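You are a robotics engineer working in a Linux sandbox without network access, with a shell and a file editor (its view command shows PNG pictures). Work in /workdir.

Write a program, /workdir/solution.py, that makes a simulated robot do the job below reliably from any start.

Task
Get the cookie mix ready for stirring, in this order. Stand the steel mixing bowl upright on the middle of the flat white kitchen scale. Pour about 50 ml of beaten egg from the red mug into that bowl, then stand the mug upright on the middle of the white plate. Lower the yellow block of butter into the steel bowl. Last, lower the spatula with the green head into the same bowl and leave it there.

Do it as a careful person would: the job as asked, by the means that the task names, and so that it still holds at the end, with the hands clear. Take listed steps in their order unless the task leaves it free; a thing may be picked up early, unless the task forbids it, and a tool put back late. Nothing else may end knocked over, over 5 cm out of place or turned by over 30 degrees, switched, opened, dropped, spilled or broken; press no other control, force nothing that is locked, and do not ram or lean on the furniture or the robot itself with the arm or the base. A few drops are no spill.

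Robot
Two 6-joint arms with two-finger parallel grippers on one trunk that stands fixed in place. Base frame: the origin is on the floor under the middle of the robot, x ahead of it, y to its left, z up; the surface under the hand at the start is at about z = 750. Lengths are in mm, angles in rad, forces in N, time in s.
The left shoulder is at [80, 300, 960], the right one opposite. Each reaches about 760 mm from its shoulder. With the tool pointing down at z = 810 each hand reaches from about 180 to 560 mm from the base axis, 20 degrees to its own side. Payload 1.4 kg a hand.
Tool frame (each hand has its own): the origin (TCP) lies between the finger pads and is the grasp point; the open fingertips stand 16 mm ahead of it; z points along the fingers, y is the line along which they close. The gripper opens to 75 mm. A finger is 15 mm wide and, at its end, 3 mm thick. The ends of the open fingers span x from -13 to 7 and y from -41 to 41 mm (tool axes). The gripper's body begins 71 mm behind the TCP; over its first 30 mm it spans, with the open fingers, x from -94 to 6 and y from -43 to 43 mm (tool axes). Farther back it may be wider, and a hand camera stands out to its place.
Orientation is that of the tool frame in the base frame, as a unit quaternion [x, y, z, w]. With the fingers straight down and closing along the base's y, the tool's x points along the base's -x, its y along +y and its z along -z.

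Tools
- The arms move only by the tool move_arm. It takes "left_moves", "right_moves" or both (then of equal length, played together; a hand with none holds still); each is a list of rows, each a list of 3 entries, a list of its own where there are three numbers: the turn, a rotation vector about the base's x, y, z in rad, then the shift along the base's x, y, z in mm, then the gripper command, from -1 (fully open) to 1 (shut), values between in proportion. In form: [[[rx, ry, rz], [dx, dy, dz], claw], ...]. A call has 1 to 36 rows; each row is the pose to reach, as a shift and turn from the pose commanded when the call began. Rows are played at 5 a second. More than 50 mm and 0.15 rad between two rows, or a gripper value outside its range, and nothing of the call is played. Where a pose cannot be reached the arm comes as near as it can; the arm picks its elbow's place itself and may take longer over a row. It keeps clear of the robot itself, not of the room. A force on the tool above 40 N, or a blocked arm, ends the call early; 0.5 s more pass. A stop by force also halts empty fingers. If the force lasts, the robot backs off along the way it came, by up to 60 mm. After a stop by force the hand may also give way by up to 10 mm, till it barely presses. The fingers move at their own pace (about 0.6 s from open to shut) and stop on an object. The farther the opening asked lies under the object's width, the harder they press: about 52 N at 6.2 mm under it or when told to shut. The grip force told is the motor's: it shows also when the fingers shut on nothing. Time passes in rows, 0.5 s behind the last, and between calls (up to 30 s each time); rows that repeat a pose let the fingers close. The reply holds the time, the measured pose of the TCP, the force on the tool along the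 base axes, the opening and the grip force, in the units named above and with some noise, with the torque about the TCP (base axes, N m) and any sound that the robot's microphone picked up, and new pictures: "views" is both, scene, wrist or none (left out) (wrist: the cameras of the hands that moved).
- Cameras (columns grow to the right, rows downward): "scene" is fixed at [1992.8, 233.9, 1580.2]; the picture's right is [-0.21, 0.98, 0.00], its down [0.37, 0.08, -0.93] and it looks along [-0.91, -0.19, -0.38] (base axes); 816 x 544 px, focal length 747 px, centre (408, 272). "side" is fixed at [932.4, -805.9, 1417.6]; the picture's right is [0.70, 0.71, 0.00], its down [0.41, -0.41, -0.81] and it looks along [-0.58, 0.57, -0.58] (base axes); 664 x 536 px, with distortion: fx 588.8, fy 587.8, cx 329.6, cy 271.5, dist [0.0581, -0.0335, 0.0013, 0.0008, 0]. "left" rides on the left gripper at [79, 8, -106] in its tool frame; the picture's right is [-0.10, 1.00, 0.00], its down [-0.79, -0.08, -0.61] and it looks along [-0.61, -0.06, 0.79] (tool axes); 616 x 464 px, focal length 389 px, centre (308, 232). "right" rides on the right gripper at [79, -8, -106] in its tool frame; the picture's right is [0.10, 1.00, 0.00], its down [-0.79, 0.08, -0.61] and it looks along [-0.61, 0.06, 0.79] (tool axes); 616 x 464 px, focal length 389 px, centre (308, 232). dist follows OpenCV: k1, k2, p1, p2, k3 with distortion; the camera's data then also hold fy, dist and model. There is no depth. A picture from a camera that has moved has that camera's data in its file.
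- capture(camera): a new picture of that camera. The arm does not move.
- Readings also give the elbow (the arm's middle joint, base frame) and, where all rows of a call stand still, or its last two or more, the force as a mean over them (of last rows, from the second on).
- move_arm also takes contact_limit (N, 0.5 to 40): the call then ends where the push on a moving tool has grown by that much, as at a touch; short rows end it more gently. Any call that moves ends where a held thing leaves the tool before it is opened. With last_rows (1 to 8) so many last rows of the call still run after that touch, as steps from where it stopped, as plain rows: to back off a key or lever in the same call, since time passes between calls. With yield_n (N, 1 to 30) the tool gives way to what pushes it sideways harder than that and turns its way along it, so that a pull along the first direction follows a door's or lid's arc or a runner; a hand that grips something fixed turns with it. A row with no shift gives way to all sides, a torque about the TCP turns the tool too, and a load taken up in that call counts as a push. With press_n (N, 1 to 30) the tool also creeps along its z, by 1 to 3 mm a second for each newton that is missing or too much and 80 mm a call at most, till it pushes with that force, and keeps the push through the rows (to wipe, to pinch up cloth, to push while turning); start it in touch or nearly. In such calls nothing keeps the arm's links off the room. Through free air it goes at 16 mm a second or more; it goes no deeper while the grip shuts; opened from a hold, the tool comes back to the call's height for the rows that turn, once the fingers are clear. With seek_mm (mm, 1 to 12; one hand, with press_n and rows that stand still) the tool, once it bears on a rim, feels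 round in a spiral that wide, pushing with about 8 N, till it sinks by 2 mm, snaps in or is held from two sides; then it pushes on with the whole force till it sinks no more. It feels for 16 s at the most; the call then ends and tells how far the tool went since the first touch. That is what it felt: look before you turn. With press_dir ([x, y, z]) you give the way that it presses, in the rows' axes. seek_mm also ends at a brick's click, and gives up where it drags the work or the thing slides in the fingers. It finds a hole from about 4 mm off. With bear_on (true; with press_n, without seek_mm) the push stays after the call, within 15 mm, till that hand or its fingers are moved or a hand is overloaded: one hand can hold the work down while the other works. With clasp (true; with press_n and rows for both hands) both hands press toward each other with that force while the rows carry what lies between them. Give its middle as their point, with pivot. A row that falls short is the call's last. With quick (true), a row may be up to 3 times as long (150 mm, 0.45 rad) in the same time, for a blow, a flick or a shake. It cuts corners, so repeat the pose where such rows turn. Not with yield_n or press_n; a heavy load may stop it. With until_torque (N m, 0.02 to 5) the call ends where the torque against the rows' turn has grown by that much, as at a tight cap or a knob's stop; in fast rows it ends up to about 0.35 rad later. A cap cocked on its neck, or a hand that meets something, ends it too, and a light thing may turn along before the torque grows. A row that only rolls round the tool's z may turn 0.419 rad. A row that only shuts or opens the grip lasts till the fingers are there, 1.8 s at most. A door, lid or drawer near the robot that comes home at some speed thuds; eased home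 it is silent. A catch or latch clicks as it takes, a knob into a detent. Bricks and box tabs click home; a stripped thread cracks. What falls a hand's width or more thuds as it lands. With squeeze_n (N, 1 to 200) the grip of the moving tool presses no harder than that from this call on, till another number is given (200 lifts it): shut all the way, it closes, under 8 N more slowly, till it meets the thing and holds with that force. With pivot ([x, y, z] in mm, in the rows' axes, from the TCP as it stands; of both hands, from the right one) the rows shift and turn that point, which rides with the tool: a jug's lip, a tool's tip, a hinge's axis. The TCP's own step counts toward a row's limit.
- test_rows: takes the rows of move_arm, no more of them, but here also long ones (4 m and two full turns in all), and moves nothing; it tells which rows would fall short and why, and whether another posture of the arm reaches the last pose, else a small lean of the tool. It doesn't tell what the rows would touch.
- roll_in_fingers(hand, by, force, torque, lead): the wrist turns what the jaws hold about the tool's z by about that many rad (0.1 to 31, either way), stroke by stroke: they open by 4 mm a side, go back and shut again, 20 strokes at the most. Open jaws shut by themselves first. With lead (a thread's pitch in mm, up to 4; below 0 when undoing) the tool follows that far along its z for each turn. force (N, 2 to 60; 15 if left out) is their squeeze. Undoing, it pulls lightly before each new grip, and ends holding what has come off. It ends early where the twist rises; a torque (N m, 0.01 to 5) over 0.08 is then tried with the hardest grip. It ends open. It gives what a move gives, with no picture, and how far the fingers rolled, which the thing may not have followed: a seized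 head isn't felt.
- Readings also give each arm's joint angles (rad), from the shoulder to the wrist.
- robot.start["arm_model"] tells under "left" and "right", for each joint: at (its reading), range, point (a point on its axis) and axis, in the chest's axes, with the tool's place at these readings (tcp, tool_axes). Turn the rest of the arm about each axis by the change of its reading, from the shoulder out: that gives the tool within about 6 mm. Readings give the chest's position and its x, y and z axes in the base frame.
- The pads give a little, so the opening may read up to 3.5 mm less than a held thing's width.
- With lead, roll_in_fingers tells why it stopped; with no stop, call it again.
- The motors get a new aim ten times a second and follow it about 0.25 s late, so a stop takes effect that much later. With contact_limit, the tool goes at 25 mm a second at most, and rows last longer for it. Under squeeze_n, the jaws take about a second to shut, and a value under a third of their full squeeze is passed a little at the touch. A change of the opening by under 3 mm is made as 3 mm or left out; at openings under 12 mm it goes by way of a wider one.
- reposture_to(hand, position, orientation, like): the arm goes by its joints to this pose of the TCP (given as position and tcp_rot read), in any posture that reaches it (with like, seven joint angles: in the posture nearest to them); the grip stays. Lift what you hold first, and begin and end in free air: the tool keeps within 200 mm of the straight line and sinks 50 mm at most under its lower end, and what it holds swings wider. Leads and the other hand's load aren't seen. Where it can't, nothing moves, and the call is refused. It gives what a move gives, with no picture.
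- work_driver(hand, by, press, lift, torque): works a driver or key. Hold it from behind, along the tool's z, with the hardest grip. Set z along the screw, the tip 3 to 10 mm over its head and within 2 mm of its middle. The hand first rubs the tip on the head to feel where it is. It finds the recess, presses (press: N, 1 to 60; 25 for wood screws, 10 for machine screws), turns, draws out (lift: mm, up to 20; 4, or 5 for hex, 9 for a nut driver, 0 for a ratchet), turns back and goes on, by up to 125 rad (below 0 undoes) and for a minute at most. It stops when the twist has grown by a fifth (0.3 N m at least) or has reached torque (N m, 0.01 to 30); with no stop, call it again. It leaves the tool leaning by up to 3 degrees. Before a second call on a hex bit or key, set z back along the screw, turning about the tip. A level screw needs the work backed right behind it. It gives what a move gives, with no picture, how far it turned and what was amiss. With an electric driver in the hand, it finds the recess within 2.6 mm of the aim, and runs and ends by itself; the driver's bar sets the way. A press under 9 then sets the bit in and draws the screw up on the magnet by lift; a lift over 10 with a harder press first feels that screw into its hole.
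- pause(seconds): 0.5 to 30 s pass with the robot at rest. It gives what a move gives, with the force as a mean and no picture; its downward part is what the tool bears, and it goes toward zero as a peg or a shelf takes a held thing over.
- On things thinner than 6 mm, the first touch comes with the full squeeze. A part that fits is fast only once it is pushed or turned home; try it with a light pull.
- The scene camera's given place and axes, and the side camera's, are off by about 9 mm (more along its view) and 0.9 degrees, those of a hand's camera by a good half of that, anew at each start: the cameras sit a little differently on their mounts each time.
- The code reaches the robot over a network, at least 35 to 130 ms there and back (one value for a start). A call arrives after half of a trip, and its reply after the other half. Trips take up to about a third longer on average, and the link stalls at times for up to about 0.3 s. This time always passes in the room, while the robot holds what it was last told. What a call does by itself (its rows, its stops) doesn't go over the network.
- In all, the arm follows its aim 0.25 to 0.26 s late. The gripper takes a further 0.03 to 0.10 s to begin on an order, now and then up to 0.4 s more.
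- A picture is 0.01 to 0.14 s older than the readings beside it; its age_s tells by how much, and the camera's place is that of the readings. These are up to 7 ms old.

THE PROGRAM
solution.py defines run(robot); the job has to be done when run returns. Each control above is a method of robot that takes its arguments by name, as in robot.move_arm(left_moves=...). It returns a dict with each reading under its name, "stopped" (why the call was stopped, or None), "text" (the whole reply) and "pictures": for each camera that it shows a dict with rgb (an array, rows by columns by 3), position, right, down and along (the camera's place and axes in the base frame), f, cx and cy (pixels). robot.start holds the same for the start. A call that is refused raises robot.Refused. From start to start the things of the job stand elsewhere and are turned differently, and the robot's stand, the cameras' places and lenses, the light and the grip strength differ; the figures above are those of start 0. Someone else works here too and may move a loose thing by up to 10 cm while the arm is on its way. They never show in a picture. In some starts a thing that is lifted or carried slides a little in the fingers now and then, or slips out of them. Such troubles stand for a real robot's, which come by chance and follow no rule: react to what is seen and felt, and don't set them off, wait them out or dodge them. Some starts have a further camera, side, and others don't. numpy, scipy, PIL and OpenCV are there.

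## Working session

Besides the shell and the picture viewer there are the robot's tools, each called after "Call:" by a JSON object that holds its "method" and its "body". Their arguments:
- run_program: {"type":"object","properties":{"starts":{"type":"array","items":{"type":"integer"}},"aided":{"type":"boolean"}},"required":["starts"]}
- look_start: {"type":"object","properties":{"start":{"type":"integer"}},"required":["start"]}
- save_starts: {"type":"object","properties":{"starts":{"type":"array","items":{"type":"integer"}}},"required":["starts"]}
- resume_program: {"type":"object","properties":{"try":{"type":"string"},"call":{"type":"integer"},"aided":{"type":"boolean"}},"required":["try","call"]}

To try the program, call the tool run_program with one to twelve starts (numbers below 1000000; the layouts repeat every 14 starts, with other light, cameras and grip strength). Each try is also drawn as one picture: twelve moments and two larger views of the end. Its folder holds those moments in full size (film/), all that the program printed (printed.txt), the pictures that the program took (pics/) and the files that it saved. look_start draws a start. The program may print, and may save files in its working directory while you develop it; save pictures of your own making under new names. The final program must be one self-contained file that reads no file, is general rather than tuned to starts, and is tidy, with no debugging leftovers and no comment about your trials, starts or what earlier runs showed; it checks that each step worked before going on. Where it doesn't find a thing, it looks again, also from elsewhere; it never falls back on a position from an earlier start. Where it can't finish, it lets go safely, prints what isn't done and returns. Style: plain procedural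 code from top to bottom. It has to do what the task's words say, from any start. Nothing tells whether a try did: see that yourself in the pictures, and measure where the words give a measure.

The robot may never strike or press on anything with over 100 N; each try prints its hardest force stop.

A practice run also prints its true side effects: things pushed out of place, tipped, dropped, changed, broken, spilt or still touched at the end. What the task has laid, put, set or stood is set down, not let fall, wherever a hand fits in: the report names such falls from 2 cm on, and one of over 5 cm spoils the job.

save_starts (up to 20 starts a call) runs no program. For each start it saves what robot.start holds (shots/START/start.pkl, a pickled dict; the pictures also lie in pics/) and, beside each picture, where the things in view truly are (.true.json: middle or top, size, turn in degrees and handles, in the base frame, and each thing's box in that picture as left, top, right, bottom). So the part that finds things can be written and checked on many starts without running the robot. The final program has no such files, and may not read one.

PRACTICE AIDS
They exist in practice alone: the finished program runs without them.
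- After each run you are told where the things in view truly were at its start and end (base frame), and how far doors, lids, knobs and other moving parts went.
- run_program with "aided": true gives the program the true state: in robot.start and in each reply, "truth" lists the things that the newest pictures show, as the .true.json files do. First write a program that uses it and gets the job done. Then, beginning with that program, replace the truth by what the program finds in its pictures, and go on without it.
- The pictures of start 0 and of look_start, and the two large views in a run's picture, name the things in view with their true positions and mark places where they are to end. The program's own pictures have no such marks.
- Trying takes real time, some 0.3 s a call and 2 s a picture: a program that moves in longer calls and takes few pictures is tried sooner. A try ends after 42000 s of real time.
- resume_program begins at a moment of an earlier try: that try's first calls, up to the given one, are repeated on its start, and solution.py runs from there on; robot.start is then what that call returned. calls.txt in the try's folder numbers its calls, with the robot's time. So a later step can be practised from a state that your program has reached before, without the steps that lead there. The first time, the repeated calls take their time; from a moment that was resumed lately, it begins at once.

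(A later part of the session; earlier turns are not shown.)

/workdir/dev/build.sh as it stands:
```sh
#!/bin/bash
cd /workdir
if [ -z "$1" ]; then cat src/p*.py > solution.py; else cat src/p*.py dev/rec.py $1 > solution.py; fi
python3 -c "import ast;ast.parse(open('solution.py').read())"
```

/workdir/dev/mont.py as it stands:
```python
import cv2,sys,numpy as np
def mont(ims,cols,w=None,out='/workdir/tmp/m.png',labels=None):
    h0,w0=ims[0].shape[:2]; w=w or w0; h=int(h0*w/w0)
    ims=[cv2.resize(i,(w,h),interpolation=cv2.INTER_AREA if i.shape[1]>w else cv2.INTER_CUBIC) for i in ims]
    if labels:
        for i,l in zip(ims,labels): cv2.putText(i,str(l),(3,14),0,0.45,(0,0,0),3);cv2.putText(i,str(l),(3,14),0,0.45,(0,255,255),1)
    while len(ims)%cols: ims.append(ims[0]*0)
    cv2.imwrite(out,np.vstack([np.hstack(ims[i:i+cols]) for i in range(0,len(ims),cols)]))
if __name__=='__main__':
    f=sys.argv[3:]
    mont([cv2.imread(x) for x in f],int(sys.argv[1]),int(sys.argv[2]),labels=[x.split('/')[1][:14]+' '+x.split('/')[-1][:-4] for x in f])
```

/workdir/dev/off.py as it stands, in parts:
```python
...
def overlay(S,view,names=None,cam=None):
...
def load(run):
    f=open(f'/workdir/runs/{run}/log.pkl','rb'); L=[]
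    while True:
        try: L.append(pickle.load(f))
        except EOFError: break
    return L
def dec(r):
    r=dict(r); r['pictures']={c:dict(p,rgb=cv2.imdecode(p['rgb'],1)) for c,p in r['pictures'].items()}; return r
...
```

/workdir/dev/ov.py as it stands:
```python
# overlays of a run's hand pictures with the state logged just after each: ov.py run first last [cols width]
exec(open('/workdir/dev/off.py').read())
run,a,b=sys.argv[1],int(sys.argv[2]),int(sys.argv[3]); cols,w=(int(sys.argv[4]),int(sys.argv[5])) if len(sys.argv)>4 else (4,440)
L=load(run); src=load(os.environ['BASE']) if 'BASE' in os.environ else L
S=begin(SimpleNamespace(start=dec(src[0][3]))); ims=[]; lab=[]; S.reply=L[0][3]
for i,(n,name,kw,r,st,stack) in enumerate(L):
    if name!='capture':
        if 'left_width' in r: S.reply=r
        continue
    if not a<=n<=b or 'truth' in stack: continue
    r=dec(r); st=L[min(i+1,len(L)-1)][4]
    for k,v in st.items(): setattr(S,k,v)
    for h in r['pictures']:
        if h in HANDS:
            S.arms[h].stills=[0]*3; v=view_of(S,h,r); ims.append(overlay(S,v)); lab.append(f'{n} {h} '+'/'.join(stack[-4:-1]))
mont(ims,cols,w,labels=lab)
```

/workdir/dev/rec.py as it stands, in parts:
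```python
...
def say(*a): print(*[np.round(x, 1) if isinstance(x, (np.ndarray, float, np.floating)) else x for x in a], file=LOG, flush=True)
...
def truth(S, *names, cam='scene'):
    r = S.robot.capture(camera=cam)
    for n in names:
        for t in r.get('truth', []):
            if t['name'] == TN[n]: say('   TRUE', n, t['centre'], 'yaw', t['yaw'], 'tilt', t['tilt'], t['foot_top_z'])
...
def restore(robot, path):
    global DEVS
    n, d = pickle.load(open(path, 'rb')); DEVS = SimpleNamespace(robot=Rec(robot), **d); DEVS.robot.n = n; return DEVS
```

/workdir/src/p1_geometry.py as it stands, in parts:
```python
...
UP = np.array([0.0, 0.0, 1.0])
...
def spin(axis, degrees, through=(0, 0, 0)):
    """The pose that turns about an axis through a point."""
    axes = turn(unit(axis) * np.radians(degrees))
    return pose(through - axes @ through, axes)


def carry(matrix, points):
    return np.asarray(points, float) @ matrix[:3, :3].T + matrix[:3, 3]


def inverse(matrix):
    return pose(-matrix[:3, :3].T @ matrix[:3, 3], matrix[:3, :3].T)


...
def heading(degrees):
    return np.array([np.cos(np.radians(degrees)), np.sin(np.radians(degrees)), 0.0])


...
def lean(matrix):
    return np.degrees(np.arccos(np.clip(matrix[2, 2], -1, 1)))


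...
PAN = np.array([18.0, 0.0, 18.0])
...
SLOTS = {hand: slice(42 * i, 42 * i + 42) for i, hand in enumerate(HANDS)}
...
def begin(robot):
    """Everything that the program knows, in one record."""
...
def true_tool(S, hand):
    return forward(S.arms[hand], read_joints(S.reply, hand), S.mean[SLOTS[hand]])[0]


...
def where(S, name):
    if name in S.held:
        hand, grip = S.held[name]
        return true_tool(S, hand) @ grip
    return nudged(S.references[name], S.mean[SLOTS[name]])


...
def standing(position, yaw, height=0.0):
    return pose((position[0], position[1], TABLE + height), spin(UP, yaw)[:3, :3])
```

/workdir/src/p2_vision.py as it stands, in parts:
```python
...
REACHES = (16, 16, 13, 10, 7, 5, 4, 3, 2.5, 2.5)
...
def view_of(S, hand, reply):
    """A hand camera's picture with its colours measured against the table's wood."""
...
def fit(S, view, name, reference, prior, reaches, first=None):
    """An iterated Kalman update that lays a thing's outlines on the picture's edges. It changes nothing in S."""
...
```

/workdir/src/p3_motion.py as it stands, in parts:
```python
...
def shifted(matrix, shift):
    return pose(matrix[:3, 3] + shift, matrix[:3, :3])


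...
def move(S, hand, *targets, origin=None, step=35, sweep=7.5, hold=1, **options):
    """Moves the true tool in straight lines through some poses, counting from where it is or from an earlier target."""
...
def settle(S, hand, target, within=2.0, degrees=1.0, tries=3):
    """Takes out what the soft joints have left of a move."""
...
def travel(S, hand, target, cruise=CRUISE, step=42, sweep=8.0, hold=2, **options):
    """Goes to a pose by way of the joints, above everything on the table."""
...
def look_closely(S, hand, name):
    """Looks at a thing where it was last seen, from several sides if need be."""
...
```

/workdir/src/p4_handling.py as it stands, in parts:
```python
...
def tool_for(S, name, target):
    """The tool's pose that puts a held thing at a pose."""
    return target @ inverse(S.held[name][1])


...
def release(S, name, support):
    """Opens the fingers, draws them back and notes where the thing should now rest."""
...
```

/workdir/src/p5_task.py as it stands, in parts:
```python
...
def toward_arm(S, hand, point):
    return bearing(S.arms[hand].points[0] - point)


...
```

Call:
{"method": "resume_program", "body": {"try": "008_start3", "call": 54, "aided": true}}

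```text
start 3: the program ran to its end; ended at 142 s after 54 calls; force stops 0; side effects: bowl scraper is still touched; picture: runs/010_start3/film.png
truly, at the start (base frame, mm): steel mixing bowl middle [570.0, 200.0, 801.0], turned -90.0 degrees; kitchen scale pan top [398.0, 50.0, 768.0], turned -90.0 degrees; mug middle [307.0, -137.0, 797.0], turned 151.0 degrees; side plate middle [348.0, -410.0, 761.0], turned 67.0 degrees; butter middle [326.0, 248.0, 768.0], turned -7.0 degrees; silicone spatula middle [337.0, 429.0, 756.0], turned -51.0 degrees; lid middle [570.0, 420.0, 853.0], turned -80.0 degrees; choc spread jar middle [570.0, 420.0, 805.0], turned -80.0 degrees; kitchen scale middle [380.0, 50.0, 759.0], turned -90.0 degrees; kitchen scale tare button middle [294.0, -5.0, 769.0], slid to -0.0 (shut 0.0, open 2.0); checked tea towel middle [679.0, -157.0, 752.0], its own corners [[620.0, -345.0, 751.0], [619.0, -344.0, 753.0], [874.0, -185.0, 753.0], [875.0, -186.0, 751.0]], 51% lying open; wooden spoon middle [680.0, -425.0, 758.0], turned 2.0 degrees; teaspoon middle [350.0, 700.0, 757.0], turned -90.0 degrees; salt drum lid middle [814.0, 305.0, 928.0], turned -65.0 degrees; salt drum middle [814.0, 305.0, 840.0], turned -65.0 degrees
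truly, at the end (base frame, mm): steel mixing bowl middle [403.0, 57.0, 819.0], turned -114.0 degrees; mug middle [307.0, -137.0, 797.0], turned 151.0 degrees; side plate middle [348.0, -410.0, 761.0], turned 67.0 degrees; butter middle [365.0, 78.0, 818.0], turned 55.0 degrees; silicone spatula middle [334.0, 430.0, 776.0], turned -52.0 degrees; choc spread jar middle [570.0, 420.0, 805.0], turned -80.0 degrees; lid middle [570.0, 420.0, 853.0], turned -80.0 degrees; teaspoon middle [350.0, 700.0, 757.0], turned -90.0 degrees; kitchen scale middle [380.0, 50.0, 759.0], turned -90.0 degrees
truly, parts that move: kitchen scale tare button slides from 0 (shut) to 2 (open) mm: -0 at the start, -0 to -0 on the way, -0 at the end
```

```bash
cd /workdir && cut -c1-190 runs/010_start3/out.txt; BASE=008_start3 python3 dev/ov.py 010_start3 0 200 5 380 && echo ok
```

```text
bowl [400.8  54.3 768. ] butter [322.  247.5 750. ]
  #55 look_closely/look/travel l 9 t 79.8 [331.9, 252.3, 933.3] F [-0.6, 1.4, 1.1] w 74.9 0.1 
  #57 _run_code/take/travel l 8 t 82.4 [308.5, 253.9, 867.8] F [0.8, 0.5, 2.5] w 74.9 0.0 
  #59 _run_code/take/move l 7 t 84.4 [317.5, 246.4, 811.3] F [-0.2, -0.2, 2.0] w 74.9 0.0 
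  #60 take/settle/move l 2 t 85.4 [317.6, 247.6, 811.3] F [-0.6, -0.1, 1.3] w 74.9 0.0 
  #61 take/settle/move l 2 t 86.3 [317.3, 250.0, 810.1] F [-2.3, -0.3, 1.1] w 74.9 0.1 
  #62 take/settle/move l 2 t 87.3 [318.6, 251.8, 809.0] F [0.7, -1.1, 0.4] w 74.9 0.1 
  #63 _run_code/take/move l 9 t 89.9 [326.9, 249.2, 772.0] F [1.0, 0.1, 1.9] w 74.9 0.0 
  #64 take/settle/move l 2 t 90.8 [325.5, 249.2, 769.1] F [-1.2, 1.0, 1.4] w 74.9 0.1 
  #65 _run_code/take/set_claw l 2 t 93.2 [325.4, 248.9, 768.7] F [-0.1, 0.4, 1.2] w 53.5 3.2 
take True
   TRUE butter [326.0, 249.0, 768.0] yaw -7.0 tilt 0 [750.0, 786.0]
  #67 _run_code/lift/move l 6 t 95.0 [320.6, 250.5, 793.8] F [-3.6, -0.2, -4.0] w 53.5 3.3 
held True [319.9 248.6 772.7] 1.4
   TRUE butter [321.0, 250.0, 793.0] yaw -8.0 tilt 0 [775.0, 811.0]
CHECKPOINT butter 69
90 0.6
  #70 _run_module_as_main/_run_code/travel l 11 t 98.0 [342.0, 193.8, 938.3] F [-4.4, 2.3, -3.3] w 53.5 3.1 
  #71 _run_module_as_main/_run_code/travel l 12 t 100.9 [376.4, 75.0, 926.4] F [0.2, -0.5, -0.7] w 53.5 3.0 
held True [375.8  73.3 904.4] 0.8
bowl seen True [400.5  53.8 768. ]
   TRUE butter [378.0, 74.0, 924.0] yaw 55.0 tilt 1 [905.0, 943.0]
   TRUE bowl [403.0, 57.0, 819.0] yaw -114.0 tilt 0 [768.0, 869.0]
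  #74 _run_module_as_main/_run_code/move l 10 t 103.7 [373.4, 76.0, 869.8] F [0.2, 0.1, -0.4] w 53.5 3.0 
z 30 [373.2  74.8 847.3]
   TRUE butter [375.0, 75.0, 867.0] yaw 54.0 tilt 1 [849.0, 886.0]
  #76 _run_module_as_main/_run_code/move l 5 t 105.3 [371.6, 76.7, 857.1] F [-0.9, 0.1, -1.2] w 53.5 3.1 
z 15 [371.3  74.6 835. ]
   TRUE butter [373.0, 76.0, 855.0] yaw 54.0 tilt 1 [836.0, 874.0]
  #78 _run_module_as_main/_run_code/move l 5 t 106.9 [373.0, 76.6, 846.0] F [-0.7, -0.1, -0.6] w 53.5 3.0 
z 5 [372.5  75.3 823.6]
   TRUE butter [374.0, 75.0, 844.0] yaw 54.0 tilt 1 [825.0, 862.0]
  #80 _run_module_as_main/_run_code/move l 5 t 108.5 [372.6, 76.0, 836.7] F [0.1, -0.1, -0.2] w 53.5 2.7 
z -5 [372.8  74.5 814.2]
   TRUE butter [374.0, 75.0, 834.0] yaw 54.0 tilt 1 [815.0, 853.0]
  #82 _run_module_as_main/_run_code/move l 2 t 109.5 [372.6, 76.1, 830.5] F [-2.0, 1.1, 0.9] w 53.5 2.9 
z -12 [372.9  75.  808.1]
   TRUE butter [374.0, 74.0, 828.0] yaw 54.0 tilt 1 [809.0, 846.0]
  #84 _run_module_as_main/_run_code/move l 5 t 111.6 [372.3, 74.3, 824.8] F [-0.2, 0.3, 1.1] w 52.8 5.6 
z -20 [371.9  72.9 802.6]
   TRUE butter [374.0, 73.0, 822.0] yaw 54.0 tilt 5 [799.0, 845.0]
  #86 _run_code/release/unload l 2 t 112.7 [371.4, 74.2, 824.6] F [4.3, -2.0, 0.5] w 52.8 6.0 
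  #87 _run_code/release/set_claw l 2 t 113.8 [371.2, 74.1, 824.5] F [1.8, -0.8, -0.1] w 74.8 0.1 
  #88 release/withdraw/move l 9 t 116.1 [363.1, 69.2, 914.1] F [2.2, -0.5, -3.4] w 74.8 0.0 
   TRUE butter [367.0, 77.0, 820.0] yaw 54.0 tilt 17 [791.0, 849.0]
  #90 look_closely/look/travel l 16 t 120.1 [340.9, 104.0, 996.9] F [1.4, -0.7, -0.3] w 74.8 0.1 
  #92 look_closely/look/travel l 6 t 122.2 [289.3, 142.6, 1031.9] F [2.1, -1.5, 2.7] w 74.8 0.0 
  #94 look_closely/look/travel l 8 t 124.6 [352.9, 136.9, 1016.1] F [-4.2, 1.1, -2.3] w 74.8 0.0 
  #96 look_closely/look/travel l 12 t 127.9 [313.4, 87.2, 1017.1] F [-2.0, 2.8, -2.7] w 74.8 0.0 
seen False [371.4  72.8 819. ]
CHECKPOINT butterin 97
  #98 look_closely/look/travel l 13 t 131.2 [397.6, 369.5, 916.2] F [-0.1, 0.4, 2.0] w 74.8 0.0 
  #100 _run_code/take/travel l 14 t 134.7 [339.1, 428.2, 862.9] F [-0.3, -1.2, 1.9] w 74.8 0.0 
  #102 _run_code/take/move l 8 t 137.0 [341.5, 427.9, 788.3] F [-1.5, -0.5, 2.0] w 44.8 0.1 
  #103 _run_code/take/move l 7 t 139.0 [342.1, 428.2, 765.5] F [0.6, 0.5, 5.4] w 44.7 0.2 
  #104 _run_code/take/set_claw l 2 t 140.2 [345.8, 429.8, 765.3] F [0.1, 0.2, 4.1] w 15.3 57.0 
take True
   TRUE spatula [344.0, 433.0, 756.0] yaw -52.0 tilt 1 [748.0, 765.0]
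  #106 _run_code/lift/move l 6 t 142.0 [335.6, 427.3, 786.1] F [0.1, -0.8, -2.2] w 15.3 56.8 
held False [380.3 364.8 769.3] 1.5
   TRUE spatula [334.0, 430.0, 776.0] yaw -52.0 tilt 2 [769.0, 784.0]
CHECKPOINT spatula 108
ok
```

View /workdir/tmp/m.png

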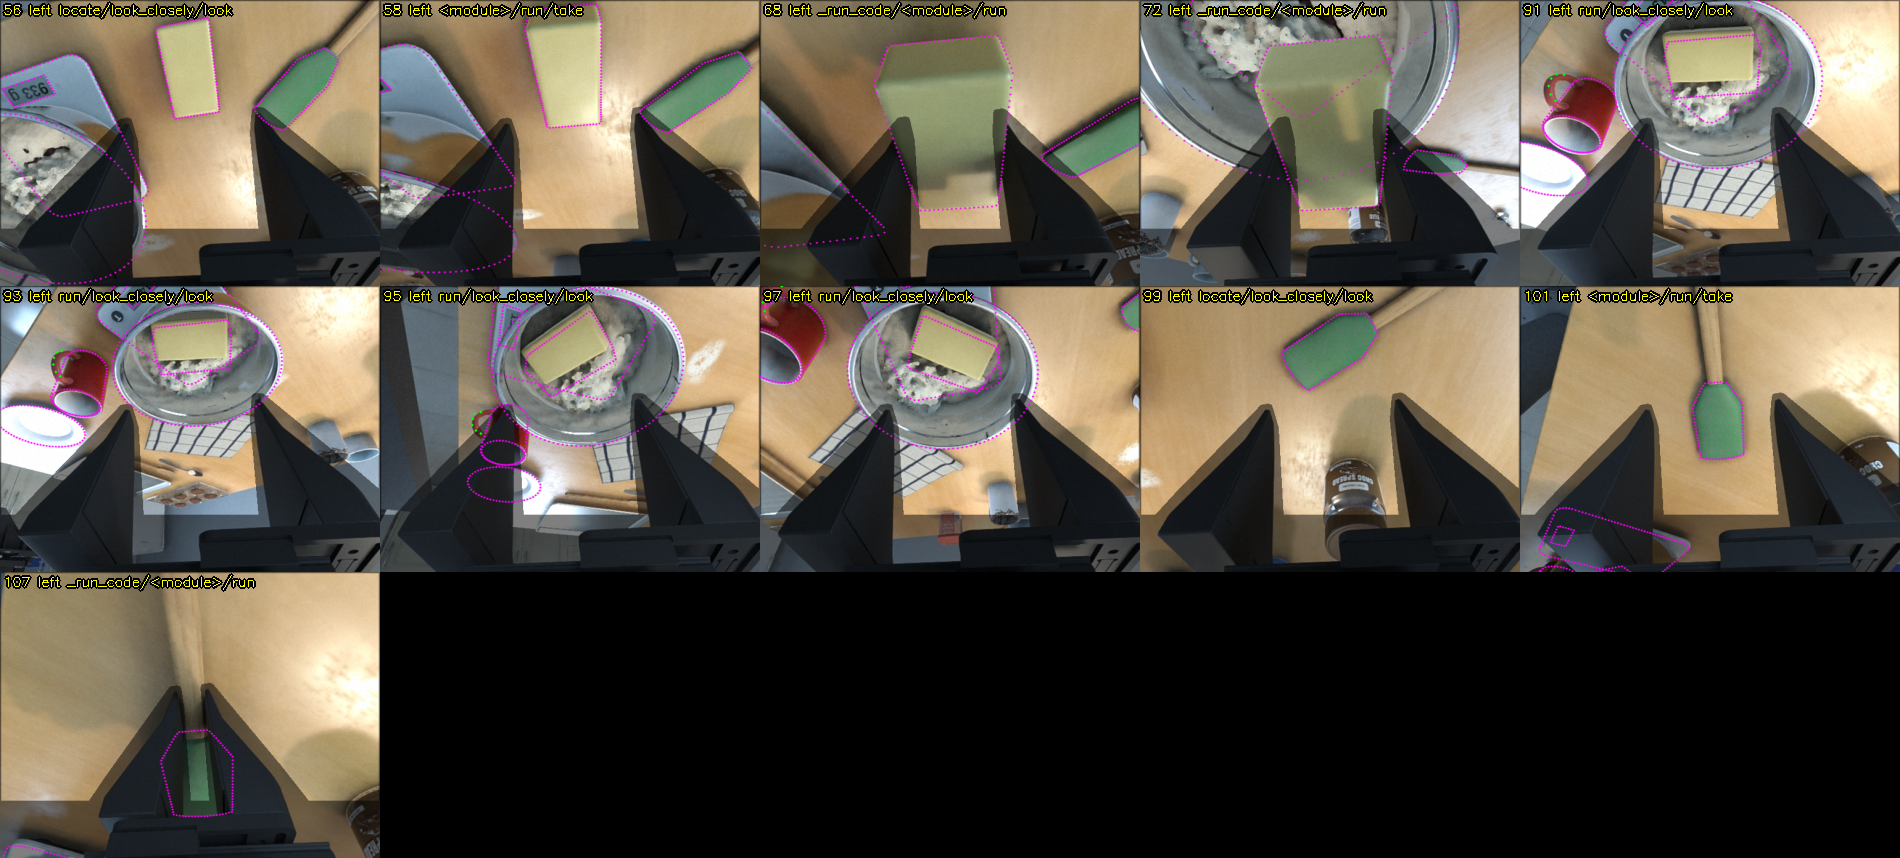

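```bash
cd /workdir && cat > tmp/body.py <<'EOF'
def run(robot):
    S = restore(robot, '/workdir/runs/010_start3/ck_butter.pkl')
    bowl = where(S, 'bowl')[:3, 3] + (1, 2, 0)
    home = toward_arm(S, 'left', bowl)
    goal = standing(bowl, home + 90, PAN[2])
    travel(S, 'left', tool_for(S, 'butter', shifted(goal, UP * 125)), cruise=930, step=25, sweep=5)
    for off in ((0, 0), (-15, 0), (15, 0), (-28, 0), (0, 0)):
        g = shifted(goal, off[0] * heading(home))
        move(S, 'left', tool_for(S, 'butter', shifted(g, UP * 60)), step=8); settle(S, 'left', tool_for(S, 'butter', shifted(g, UP * 60)))
        for z in (46, 40, 34, 28, 22, 16, 10):
            move(S, 'left', tool_for(S, 'butter', shifted(g, UP * z)), step=8)
            say('off', off, 'z', z, where(S, 'butter')[:3, 3] - bowl); truth(S, 'butter', cam='left')
            if where(S, 'butter')[2, 3] - bowl[2] > z + 4: break
    release(S, 'butter', PAN[2] + 40)
    truth(S, 'butter', cam='left')
    look_closely(S, 'left', 'bowl')
    truth(S, 'butter', cam='left')
EOF
dev/build.sh tmp/body.py
```

```text
(no output)
```

Call:
{"method": "resume_program", "body": {"try": "010_start3", "call": 69, "aided": true}}

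```text
start 3: the program ran to its end; ended at 146 s after 44 calls; force stops 0; side effects: none; picture: runs/011_start3/film.png
truly, at the start (base frame, mm): steel mixing bowl middle [570.0, 200.0, 801.0], turned -90.0 degrees; kitchen scale pan top [398.0, 50.0, 768.0], turned -90.0 degrees; mug middle [307.0, -137.0, 797.0], turned 151.0 degrees; side plate middle [348.0, -410.0, 761.0], turned 67.0 degrees; butter middle [326.0, 248.0, 768.0], turned -7.0 degrees; silicone spatula middle [337.0, 429.0, 756.0], turned -51.0 degrees; lid middle [570.0, 420.0, 853.0], turned -80.0 degrees; choc spread jar middle [570.0, 420.0, 805.0], turned -80.0 degrees; kitchen scale middle [380.0, 50.0, 759.0], turned -90.0 degrees; kitchen scale tare button middle [294.0, -5.0, 769.0], slid to -0.0 (shut 0.0, open 2.0); checked tea towel middle [679.0, -157.0, 752.0], its own corners [[620.0, -345.0, 751.0], [619.0, -344.0, 753.0], [874.0, -185.0, 753.0], [875.0, -186.0, 751.0]], 51% lying open; wooden spoon middle [680.0, -425.0, 758.0], turned 2.0 degrees; teaspoon middle [350.0, 700.0, 757.0], turned -90.0 degrees; salt drum lid middle [814.0, 305.0, 928.0], turned -65.0 degrees; salt drum middle [814.0, 305.0, 840.0], turned -65.0 degrees
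truly, at the end (base frame, mm): steel mixing bowl middle [403.0, 57.0, 819.0], turned -114.0 degrees; kitchen scale pan top [398.0, 50.0, 768.0], turned -90.0 degrees; mug middle [307.0, -137.0, 797.0], turned 151.0 degrees; side plate middle [348.0, -410.0, 761.0], turned 67.0 degrees; butter middle [403.0, 58.0, 822.0], turned 55.0 degrees; silicone spatula middle [337.0, 429.0, 756.0], turned -51.0 degrees; kitchen scale middle [380.0, 50.0, 759.0], turned -90.0 degrees; kitchen scale tare button middle [294.0, -5.0, 769.0], slid to -0.0 (shut 0.0, open 2.0); lid middle [570.0, 420.0, 853.0], turned -80.0 degrees
truly, parts that move: kitchen scale tare button slides from 0 (shut) to 2 (open) mm: -0 at the start, -0 to -0 on the way, -0 at the end
```

```bash
cd /workdir && grep -v '#' runs/011_start3/out.txt | paste - - | cut -c1-170; ls runs/011_start3/pics | tail -3
```

```text
off (0, 0) z 46 [ 1.4 -1.2 50.8]	   TRUE butter [405.0, 56.0, 838.0] yaw 55.0 tilt 1 [819.0, 857.0]
off (-15, 0) z 46 [ 14.9 -10.4  49.2]	   TRUE butter [419.0, 46.0, 837.0] yaw 55.0 tilt 1 [818.0, 856.0]
off (-15, 0) z 40 [ 13.9 -10.8  40.8]	   TRUE butter [418.0, 47.0, 828.0] yaw 55.0 tilt 1 [809.0, 847.0]
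off (-15, 0) z 34 [ 13.1 -10.2  38.2]	   TRUE butter [418.0, 47.0, 826.0] yaw 55.0 tilt 1 [807.0, 844.0]
off (15, 0) z 46 [-8.1  7.2 55.9]	   TRUE butter [395.0, 64.0, 843.0] yaw 55.0 tilt 1 [824.0, 861.0]
off (-28, 0) z 46 [ 24.9 -17.7  49.2]	   TRUE butter [430.0, 40.0, 836.0] yaw 55.0 tilt 1 [818.0, 855.0]
off (-28, 0) z 40 [ 24.2 -17.2  40.7]	   TRUE butter [429.0, 40.0, 827.0] yaw 55.0 tilt 1 [809.0, 846.0]
off (-28, 0) z 34 [ 24.  -18.1  38. ]	   TRUE butter [429.0, 40.0, 825.0] yaw 55.0 tilt 1 [806.0, 844.0]
off (-28, 0) z 28 [ 24.7 -17.7  33.4]	   TRUE butter [429.0, 39.0, 822.0] yaw 55.0 tilt 4 [800.0, 843.0]
off (0, 0) z 46 [ 4.7 -1.5 57. ]	   TRUE butter [408.0, 54.0, 846.0] yaw 55.0 tilt 5 [823.0, 868.0]
   TRUE butter [403.0, 57.0, 823.0] yaw 55.0 tilt 6 [800.0, 845.0]	   TRUE butter [403.0, 58.0, 822.0] yaw 55.0 tilt 5 [800.0, 844.0]
136_left.png
137_left.json
137_left.png
```

```bash
cd /workdir && grep -n -A22 "lift/move l" runs/008_start3/out.txt | cut -c1-170 | head -40; cat > tmp/t24.py <<'EOF'
exec(open('/workdir/dev/off.py').read())
ims=[];lab=[]
for run in ('007_start5','007_start7','008_start3'):
    L=load(run); S=begin(SimpleNamespace(start=dec(L[0][3]))); first=None
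    for i,(n,name,kw,r,st,stack) in enumerate(L):
        if name!='capture':
            if 'left_width' in r: S.reply=r
            continue
        if 'bowl' not in st['held'] or 'left' not in r['pictures']: continue
        r=dec(r)
        for k,v in st.items(): setattr(S,k,v)
        first=first or dict(S.held); S.held=dict(first)
        S.arms['left'].stills=[0]*3; v=view_of(S,'left',r); tool=true_tool(S,'left'); b=where(S,'bowl'); pivot=tool[:3,3]
        tr=[(t['centre'],t['tilt']) for t in r.get('truth',[]) if 'bowl' in t['name']]
        out=[]
        for droop in (0,4,8,12):
            ref=spin(np.cross(UP,b[:3,3]-pivot),droop,pivot)@b
            slot=SLOTS['bowl']; swing=np.eye(6); swing[3:,:3]=np.cross(np.eye(3),ref[:3,3]-pivot).T
            mean,cover=S.mean.copy(),np.zeros_like(S.cover); mean[slot]=0; cover[slot,slot]=swing@np.diag(np.r_[[np.radians(7)]*3,[3]*3]**2)@swing.T
            res=fit(S,v,'bowl',ref,(mean,cover),(24,24,20)+REACHES)
            if res: out.append((res.match,droop,res))
        print(run,n,tr,[(d,round(m,2),round(x.shown,2),round(lean(x.pose),1),carry(x.pose,(0,0,50)).round()) for m,d,x in out])
        if len(ims)<8 and 'truth' not in stack:
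            res=max(out,key=lambda e:e[0])[2]; S.held['bowl']=('left',inverse(tool)@res.pose); ims.append(overlay(S,v,['bowl'],res.camera)); lab.append(f'{run} {n}')
mont(ims,4,440,labels=lab)
EOF
python3 tmp/t24.py | sed 's/np.float64//g; s/array//g'
```

```text
25:  #31 carry_bowl/lift/move l 11 t 50.1 [459.6, 218.8, 853.5] F [-3.2, 0.0, -12.9] w 10.0 57.1 
26-  #33 carry_bowl/hover/move l 7 t 52.2 [469.2, 204.7, 866.5] F [3.8, 0.1, -11.3] w 10.0 56.8 
27-  #35 carry_bowl/hover/move l 7 t 54.2 [470.0, 207.1, 868.1] F [5.0, 0.0, -9.9] w 10.0 57.2 
28-  #37 _run_code/carry_bowl/move l 17 t 58.3 [309.3, 116.6, 873.8] F [2.5, -1.1, -8.4] w 10.0 57.0 
29-  #39 carry_bowl/hover/move l 3 t 59.6 [307.2, 114.6, 872.4] F [0.2, 0.8, -6.4] w 10.0 57.3 
30-  #41 carry_bowl/hover/move l 3 t 60.9 [307.4, 116.7, 867.3] F [-0.7, -0.6, -7.3] w 10.0 56.8 
31-   scale [ 4.5 -4.6  3.1]
32-  #43 carry_bowl/settle/move l 2 t 62.0 [309.1, 115.7, 862.7] F [-4.7, 1.8, -9.4] w 10.0 57.4 
33-  #44 carry_bowl/settle/move l 2 t 62.9 [315.2, 111.4, 866.8] F [-3.8, 2.7, -10.0] w 10.0 56.8 
34-   TRUE bowl [403.0, 53.0, 841.0] yaw -114.0 tilt 6 [775.0, 908.0]
35-  #46 _run_code/carry_bowl/move l 6 t 64.7 [319.6, 109.2, 857.8] F [0.2, 0.2, -6.4] w 10.0 56.5 
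36-   TRUE bowl [408.0, 51.0, 834.0] yaw -114.0 tilt 6 [766.0, 901.0]
37-  #48 carry_bowl/release/unload l 10 t 67.3 [311.4, 115.5, 849.5] F [-0.2, -0.7, 0.3] w 9.9 56.8 
38-  #49 carry_bowl/release/set_claw l 2 t 68.5 [316.0, 113.4, 851.6] F [-0.4, -0.1, -0.6] w 41.9 0.1 
39-  #50 release/withdraw/move l 8 t 70.7 [287.1, 128.8, 926.2] F [-0.2, 0.3, -1.5] w 41.9 0.1 
40-   TRUE bowl [403.0, 57.0, 819.0] yaw -114.0 tilt 0 [768.0, 869.0]
41-  #52 look_closely/look/travel l 15 t 74.4 [324.1, 117.0, 1039.4] F [-2.4, 2.6, -2.8] w 74.9 0.0 
42-[400.8  54.3 768. ] [393.3  51.6 768.1]
43-  #54 _run_module_as_main/_run_code/travel l 12 t 77.5 [305.1, 417.5, 988.7] F [-1.1, -0.8, -0.1] w 74.9 0.2 
44-CHECKPOINT placed 54
45-  #55 look_closely/look/travel r 12 t 80.4 [332.2, -145.2, 954.8] F [-3.8, -3.0, -0.8] w 75.0 0.1 
46-  #57 _run_code/take/travel r 9 t 83.0 [298.1, -168.6, 918.4] F [2.0, 1.4, 0.3] w 75.0 0.0 
47-  #59 _run_code/take/move r 6 t 84.8 [299.0, -175.3, 880.9] F [-0.2, 0.2, 1.2] w 31.7 0.1 
007_start5 28 [([574.0, 254.0, 802.0], 2)] [(0, (0.93), (0.24), (1.0), ([559., 247., 800.])), (4, (0.93), (0.23), (1.0), ([559., 247., 800.])), (8, (1.0), (0.26), (6.3), ([555., 240., 793.])), (12, (1.0), (0.26), (6.2), ([556., 240., 793.]))]
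007_start5 30 [([572.0, 254.0, 802.0], 2)] [(0, (0.93), (0.24), (1.9), ([557., 247., 802.])), (4, (0.93), (0.24), (1.9), ([557., 247., 802.])), (8, (0.97), (0.24), (1.6), ([558., 246., 802.])), (12, (1.0), (0.26), (6.9), ([553., 241., 794.]))]
007_start5 31 [([572.0, 254.0, 802.0], 2)] [(0, (0.9), (0.25), (1.8), ([557., 247., 802.])), (4, (0.9), (0.25), (1.9), ([557., 247., 802.])), (8, (0.97), (0.27), (7.0), ([553., 241., 794.])), (12, (0.97), (0.28), (6.9), ([553., 241., 794.]))]
007_start5 33 [([555.0, 257.0, 806.0], 6)] [(0, (0.67), (0.25), (4.5), ([542., 246., 810.])), (4, (0.67), (0.25), (4.6), ([542., 245., 810.])), (8, (0.76), (0.28), (6.4), ([540., 248., 807.])), (12, (0.72), (0.27), (5.9), ([541., 252., 807.]))]
007_start5 34 [([555.0, 257.0, 806.0], 6)] [(0, (0.71), (0.26), (4.5), ([542., 246., 810.])), (4, (0.7), (0.25), (4.5), ([542., 245., 810.])), (8, (0.7), (0.25), (4.5), ([542., 246., 810.])), (12, (0.69), (0.27), (5.9), ([541., 252., 807.]))]
007_start5 36 [([547.0, 254.0, 806.0], 6)] [(0, (0.73), (0.25), (3.9), ([534., 236., 813.])), (4, (0.73), (0.25), (3.9), ([534., 235., 813.])), (8, (0.73), (0.25), (4.0), ([534., 236., 813.])), (12, (0.77), (0.25), (4.0), ([535., 237., 812.]))]
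007_start5 37 [([547.0, 254.0, 806.0], 6)] [(0, (0.73), (0.25), (3.9), ([534., 236., 813.])), (4, (0.73), (0.25), (3.9), ([534., 236., 813.])), (8, (0.73), (0.25), (4.0), ([534., 236., 813.])), (12, (0.71), (0.26), (3.9), ([535., 236., 812.]))]
007_start5 39 [([547.0, 248.0, 807.0], 6)] [(0, (0.71), (0.26), (3.7), ([536., 233., 814.])), (4, (0.77), (0.25), (3.8), ([536., 233., 814.])), (8, (0.77), (0.26), (3.8), ([536., 233., 814.])), (12, (0.81), (0.27), (3.6), ([537., 233., 814.]))]
007_start5 40 [([547.0, 248.0, 807.0], 6)] [(0, (0.74), (0.26), (3.7), ([536., 232., 814.])), (4, (0.73), (0.25), (3.8), ([536., 233., 814.])), (8, (0.75), (0.27), (3.8), ([536., 233., 814.])), (12, (0.81), (0.27), (3.6), ([537., 233., 814.]))]
007_start5 42 [([405.0, 123.0, 842.0], 1)] [(0, (0.94), (0.28), (2.1), ([392., 116., 842.])), (4, (0.97), (0.28), (1.9), ([391., 116., 842.])), (8, (0.91), (0.28), (2.1), ([392., 116., 842.])), (12, (0.92), (0.31), (4.8), ([384., 113., 835.]))]
007_start5 43 [([405.0, 123.0, 842.0], 1)] [(0, (0.94), (0.28), (2.1), ([392., 116., 842.])), (4, (0.91), (0.28), (2.0), ([392., 116., 842.])), (8, (0.91), (0.28), (2.0), ([392., 116., 842.])), (12, (0.89), (0.3), (4.8), ([385., 112., 835.]))]
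007_start5 47 [([389.0, 102.0, 835.0], 2)] [(0, (0.83), (0.25), (2.6), ([374.,  95., 833.])), (4, (0.66), (0.27), (2.1), ([370.,  88., 834.])), (8, (0.69), (0.27), (2.1), ([370.,  88., 834.])), (12, (0.69), (0.27), (2.1), ([370.,  88., 834.]))]
007_start5 48 [([389.0, 102.0, 835.0], 2)] [(0, (0.62), (0.27), (2.3), ([371.,  88., 833.])), (4, (0.62), (0.27), (2.1), ([370.,  88., 834.])), (8, (0.66), (0.27), (2.0), ([370.,  88., 834.])), (12, (0.64), (0.28), (2.1), ([370.,  88., 834.]))]
007_start5 50 [([389.0, 101.0, 824.0], 3)] [(0, (0.61), (0.28), (3.0), ([371.,  87., 822.])), (4, (0.62), (0.27), (2.9), ([370.,  87., 823.])), (8, (0.61), (0.28), (2.9), ([370.,  87., 823.])), (12, (0.71), (0.29), (2.1), ([375.,  91., 823.]))]
007_start5 52 [([388.0, 102.0, 821.0], 2)] [(0, (0.65), (0.22), (2.8), ([369.,  82., 819.])), (4, (0.58), (0.26), (2.5), ([369.,  87., 820.])), (8, (0.77), (0.29), (1.6), ([374.,  90., 820.])), (12, (0.66), (0.29), (3.5), ([365.,  83., 812.]))]
007_start5 54 [([389.0, 101.0, 821.0], 2)] [(0, (0.75), (0.3), (1.8), ([376.,  90., 819.])), (4, (0.75), (0.3), (1.6), ([375.,  90., 820.])), (8, (0.74), (0.29), (1.6), ([374.,  90., 820.])), (12, (0.75), (0.3), (1.6), ([375.,  90., 820.]))]
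007_start5 56 [([389.0, 101.0, 821.0], 2)] [(0, (0.59), (0.27), (2.6), ([371.,  87., 819.])), (4, (0.62), (0.27), (2.5), ([370.,  87., 819.])), (8, (0.62), (0.27), (2.4), ([370.,  87., 819.])), (12, (0.62), (0.27), (2.4), ([370.,  87., 819.]))]
007_start5 58 [([390.0, 101.0, 821.0], 2)] [(0, (0.59), (0.27), (2.9), ([371.,  86., 819.])), (4, (0.62), (0.27), (2.4), ([371.,  87., 820.])), (8, (0.74), (0.29), (1.5), ([376.,  90., 820.])), (12, (0.74), (0.29), (1.6), ([376.,  90., 820.]))]
007_start7 27 [([624.0, 253.0, 801.0], 0)] [(0, (0.97), (0.25), (0.4), ([639., 260., 800.])), (4, (0.97), (0.25), (0.1), ([639., 259., 800.])), (8, (0.97), (0.28), (5.3), ([636., 252., 792.])), (12, (0.94), (0.28), (5.2), ([637., 253., 791.]))]
007_start7 29 [([622.0, 254.0, 801.0], 1)] [(0, (0.93), (0.25), (0.5), ([637., 260., 800.])), (4, (0.93), (0.25), (0.4), ([637., 260., 800.])), (8, (0.94), (0.28), (5.5), ([634., 252., 793.])), (12, (0.97), (0.27), (5.3), ([635., 252., 792.]))]
007_start7 30 [([622.0, 254.0, 801.0], 1)] [(0, (0.93), (0.25), (0.4), ([637., 260., 800.])), (4, (0.93), (0.25), (0.4), ([637., 260., 800.])), (8, (0.94), (0.28), (5.5), ([634., 252., 793.])), (12, (0.97), (0.27), (5.3), ([635., 252., 792.]))]
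007_start7 32 [([610.0, 256.0, 806.0], 6)] [(0, (0.84), (0.26), (4.4), ([627., 255., 808.])), (4, (0.81), (0.26), (4.9), ([626., 257., 807.])), (8, (0.81), (0.26), (5.3), ([626., 258., 807.])), (12, (0.52), (0.33), (13.2), ([623., 277., 796.]))]
007_start7 33 [([610.0, 256.0, 806.0], 6)] [(0, (0.84), (0.26), (4.6), ([626., 256., 808.])), (4, (0.84), (0.27), (5.1), ([626., 258., 807.])), (8, (0.81), (0.26), (5.5), ([626., 259., 806.])), (12, (0.84), (0.27), (5.5), ([626., 260., 806.]))]
007_start7 35 [([601.0, 255.0, 807.0], 7)] [(0, (0.75), (0.27), (3.8), ([619., 250., 812.])), (4, (0.75), (0.27), (3.7), ([619., 251., 812.])), (8, (0.71), (0.26), (3.8), ([619., 250., 811.])), (12, (0.77), (0.26), (3.6), ([620., 251., 811.]))]
007_start7 36 [([601.0, 255.0, 807.0], 7)] [(0, (0.67), (0.25), (3.9), ([619., 249., 812.])), (4, (0.8), (0.29), (5.7), ([617., 258., 808.])), (8, (0.74), (0.26), (3.8), ([619., 250., 811.])), (12, (0.77), (0.25), (3.6), ([620., 251., 811.]))]
007_start7 38 [([598.0, 245.0, 806.0], 6)] [(0, (0.77), (0.25), (3.3), ([617., 239., 813.])), (4, (0.72), (0.27), (3.1), ([617., 241., 812.])), (8, (0.75), (0.27), (2.9), ([618., 241., 812.])), (12, (0.57), (0.37), (11.8), ([615., 269., 797.]))]
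007_start7 39 [([598.0, 245.0, 806.0], 6)] [(0, (0.71), (0.26), (3.3), ([617., 240., 812.])), (4, (0.81), (0.27), (3.2), ([617., 240., 812.])), (8, (0.77), (0.25), (3.1), ([617., 240., 812.])), (12, (0.58), (0.36), (11.8), ([615., 269., 797.]))]
007_start7 41 [([439.0, 115.0, 835.0], 4)] [(0, (0.59), (0.28), (5.0), ([453., 108., 834.])), (4, (0.59), (0.28), (5.1), ([453., 108., 834.])), (8, (0.33), (0.36), (12.9), ([458., 126., 824.])), (12, (0.33), (0.36), (13.0), ([458., 126., 824.]))]
007_start7 42 [([439.0, 115.0, 835.0], 4)] [(0, (0.65), (0.28), (5.3), ([453., 107., 834.])), (4, (0.62), (0.28), (5.2), ([452., 107., 834.])), (8, (0.42), (0.36), (13.1), ([459., 126., 824.])), (12, (0.4), (0.36), (13.2), ([458., 126., 824.]))]
007_start7 46 [([439.0, 102.0, 832.0], 1)] [(0, (0.93), (0.25), (2.3), ([455., 102., 832.])), (4, (0.93), (0.25), (2.2), ([455., 102., 832.])), (8, (0.97), (0.25), (3.3), ([448.,  97., 824.])), (12, (0.94), (0.26), (3.2), ([448.,  96., 824.]))]
007_start7 47 [([439.0, 102.0, 832.0], 1)] [(0, (0.93), (0.25), (2.3), ([455., 102., 832.])), (4, (0.93), (0.25), (2.2), ([455., 101., 832.])), (8, (0.94), (0.26), (3.3), ([448.,  97., 824.])), (12, (0.94), (0.26), (3.2), ([448.,  96., 824.]))]
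007_start7 49 [([438.0, 102.0, 826.0], 2)] [(0, (0.83), (0.24), (3.3), ([454., 101., 825.])), (4, (0.52), (0.28), (3.1), ([452.,  95., 826.])), (8, (0.81), (0.27), (2.5), ([447.,  96., 818.])), (12, (0.81), (0.27), (2.5), ([448.,  96., 818.]))]
007_start7 51 [([439.0, 103.0, 821.0], 2)] [(0, (0.65), (0.19), (10.6), ([454.,  90., 836.])), (4, (0.55), (0.28), (3.2), ([453.,  95., 821.])), (8, (0.37), (0.34), (9.1), ([459., 113., 810.])), (12, (0.66), (0.27), (2.2), ([448.,  94., 813.]))]
007_start7 53 [([439.0, 103.0, 820.0], 2)] [(0, (0.61), (0.28), (3.3), ([454.,  96., 819.])), (4, (0.59), (0.27), (3.3), ([454.,  95., 819.])), (8, (0.77), (0.26), (2.6), ([449.,  97., 812.])), (12, (0.34), (0.34), (9.2), ([459., 113., 809.]))]
007_start7 55 [([441.0, 102.0, 820.0], 2)] [(0, (0.65), (0.22), (9.1), ([459.,  92., 835.])), (4, (0.85), (0.28), (1.9), ([458., 103., 821.])), (8, (0.36), (0.35), (8.8), ([460., 113., 809.])), (12, (0.39), (0.34), (9.1), ([460., 114., 809.]))]
007_start7 57 [([441.0, 102.0, 820.0], 2)] [(0, (0.52), (0.24), (7.9), ([457.,  89., 831.])), (4, (0.76), (0.28), (1.8), ([459., 102., 820.])), (8, (0.33), (0.36), (8.7), ([460., 111., 809.])), (12, (0.34), (0.34), (8.1), ([459., 109., 809.]))]
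008_start3 32 [([560.0, 208.0, 811.0], 6)] [(0, (0.8), (0.29), (4.6), ([563., 208., 814.])), (4, (0.75), (0.3), (4.6), ([563., 208., 814.])), (8, (0.83), (0.29), (4.5), ([564., 207., 814.])), (12, (0.57), (0.35), (10.9), ([560., 224., 802.]))]
008_start3 34 [([572.0, 198.0, 831.0], 2)] [(0, (0.73), (0.25), (3.7), ([577., 185., 841.])), (4, (0.97), (0.3), (5.4), ([571., 189., 826.])), (8, (1.0), (0.3), (5.4), ([571., 189., 826.])), (12, (0.97), (0.31), (5.3), ([572., 189., 826.]))]
008_start3 36 [([576.0, 202.0, 842.0], 5)] [(0, (0.92), (0.31), (0.6), ([577., 192., 837.])), (4, (0.94), (0.3), (0.4), ([576., 192., 837.])), (8, (0.95), (0.31), (0.4), ([576., 192., 837.])), (12, (0.92), (0.32), (0.6), ([576., 193., 837.]))]
008_start3 38 [([398.0, 60.0, 848.0], 5)] [(0, (0.92), (0.3), (1.1), ([394.,  52., 841.])), (4, (0.92), (0.31), (0.9), ([394.,  52., 841.])), (8, (0.77), (0.32), (0.9), ([394.,  49., 841.])), (12, (0.79), (0.32), (0.7), ([394.,  49., 841.]))]
008_start3 40 [([396.0, 57.0, 847.0], 6)] [(0, (0.86), (0.3), (0.7), ([392.,  50., 839.])), (4, (0.86), (0.31), (0.5), ([391.,  50., 839.])), (8, (0.76), (0.32), (0.9), ([391.,  46., 839.])), (12, (0.7), (0.33), (0.9), ([391.,  46., 839.]))]
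008_start3 42 [([394.0, 58.0, 840.0], 5)] [(0, (0.86), (0.3), (0.4), ([392.,  52., 832.])), (4, (0.86), (0.31), (0.4), ([391.,  52., 832.])), (8, (0.73), (0.34), (1.1), ([391.,  48., 832.])), (12, (0.74), (0.32), (1.1), ([391.,  48., 832.]))]
008_start3 45 [([403.0, 53.0, 841.0], 6)] [(0, (0.81), (0.3), (0.7), ([399.,  46., 833.])), (4, (0.84), (0.31), (0.5), ([399.,  47., 834.])), (8, (0.77), (0.32), (0.6), ([399.,  44., 833.])), (12, (0.7), (0.33), (0.8), ([399.,  43., 833.]))]
008_start3 47 [([408.0, 51.0, 834.0], 6)] [(0, (0.78), (0.31), (1.2), ([405.,  43., 825.])), (4, (0.78), (0.31), (1.0), ([404.,  43., 826.])), (8, (0.77), (0.32), (1.1), ([404.,  41., 826.])), (12, (0.74), (0.32), (1.1), ([405.,  41., 825.]))]
```

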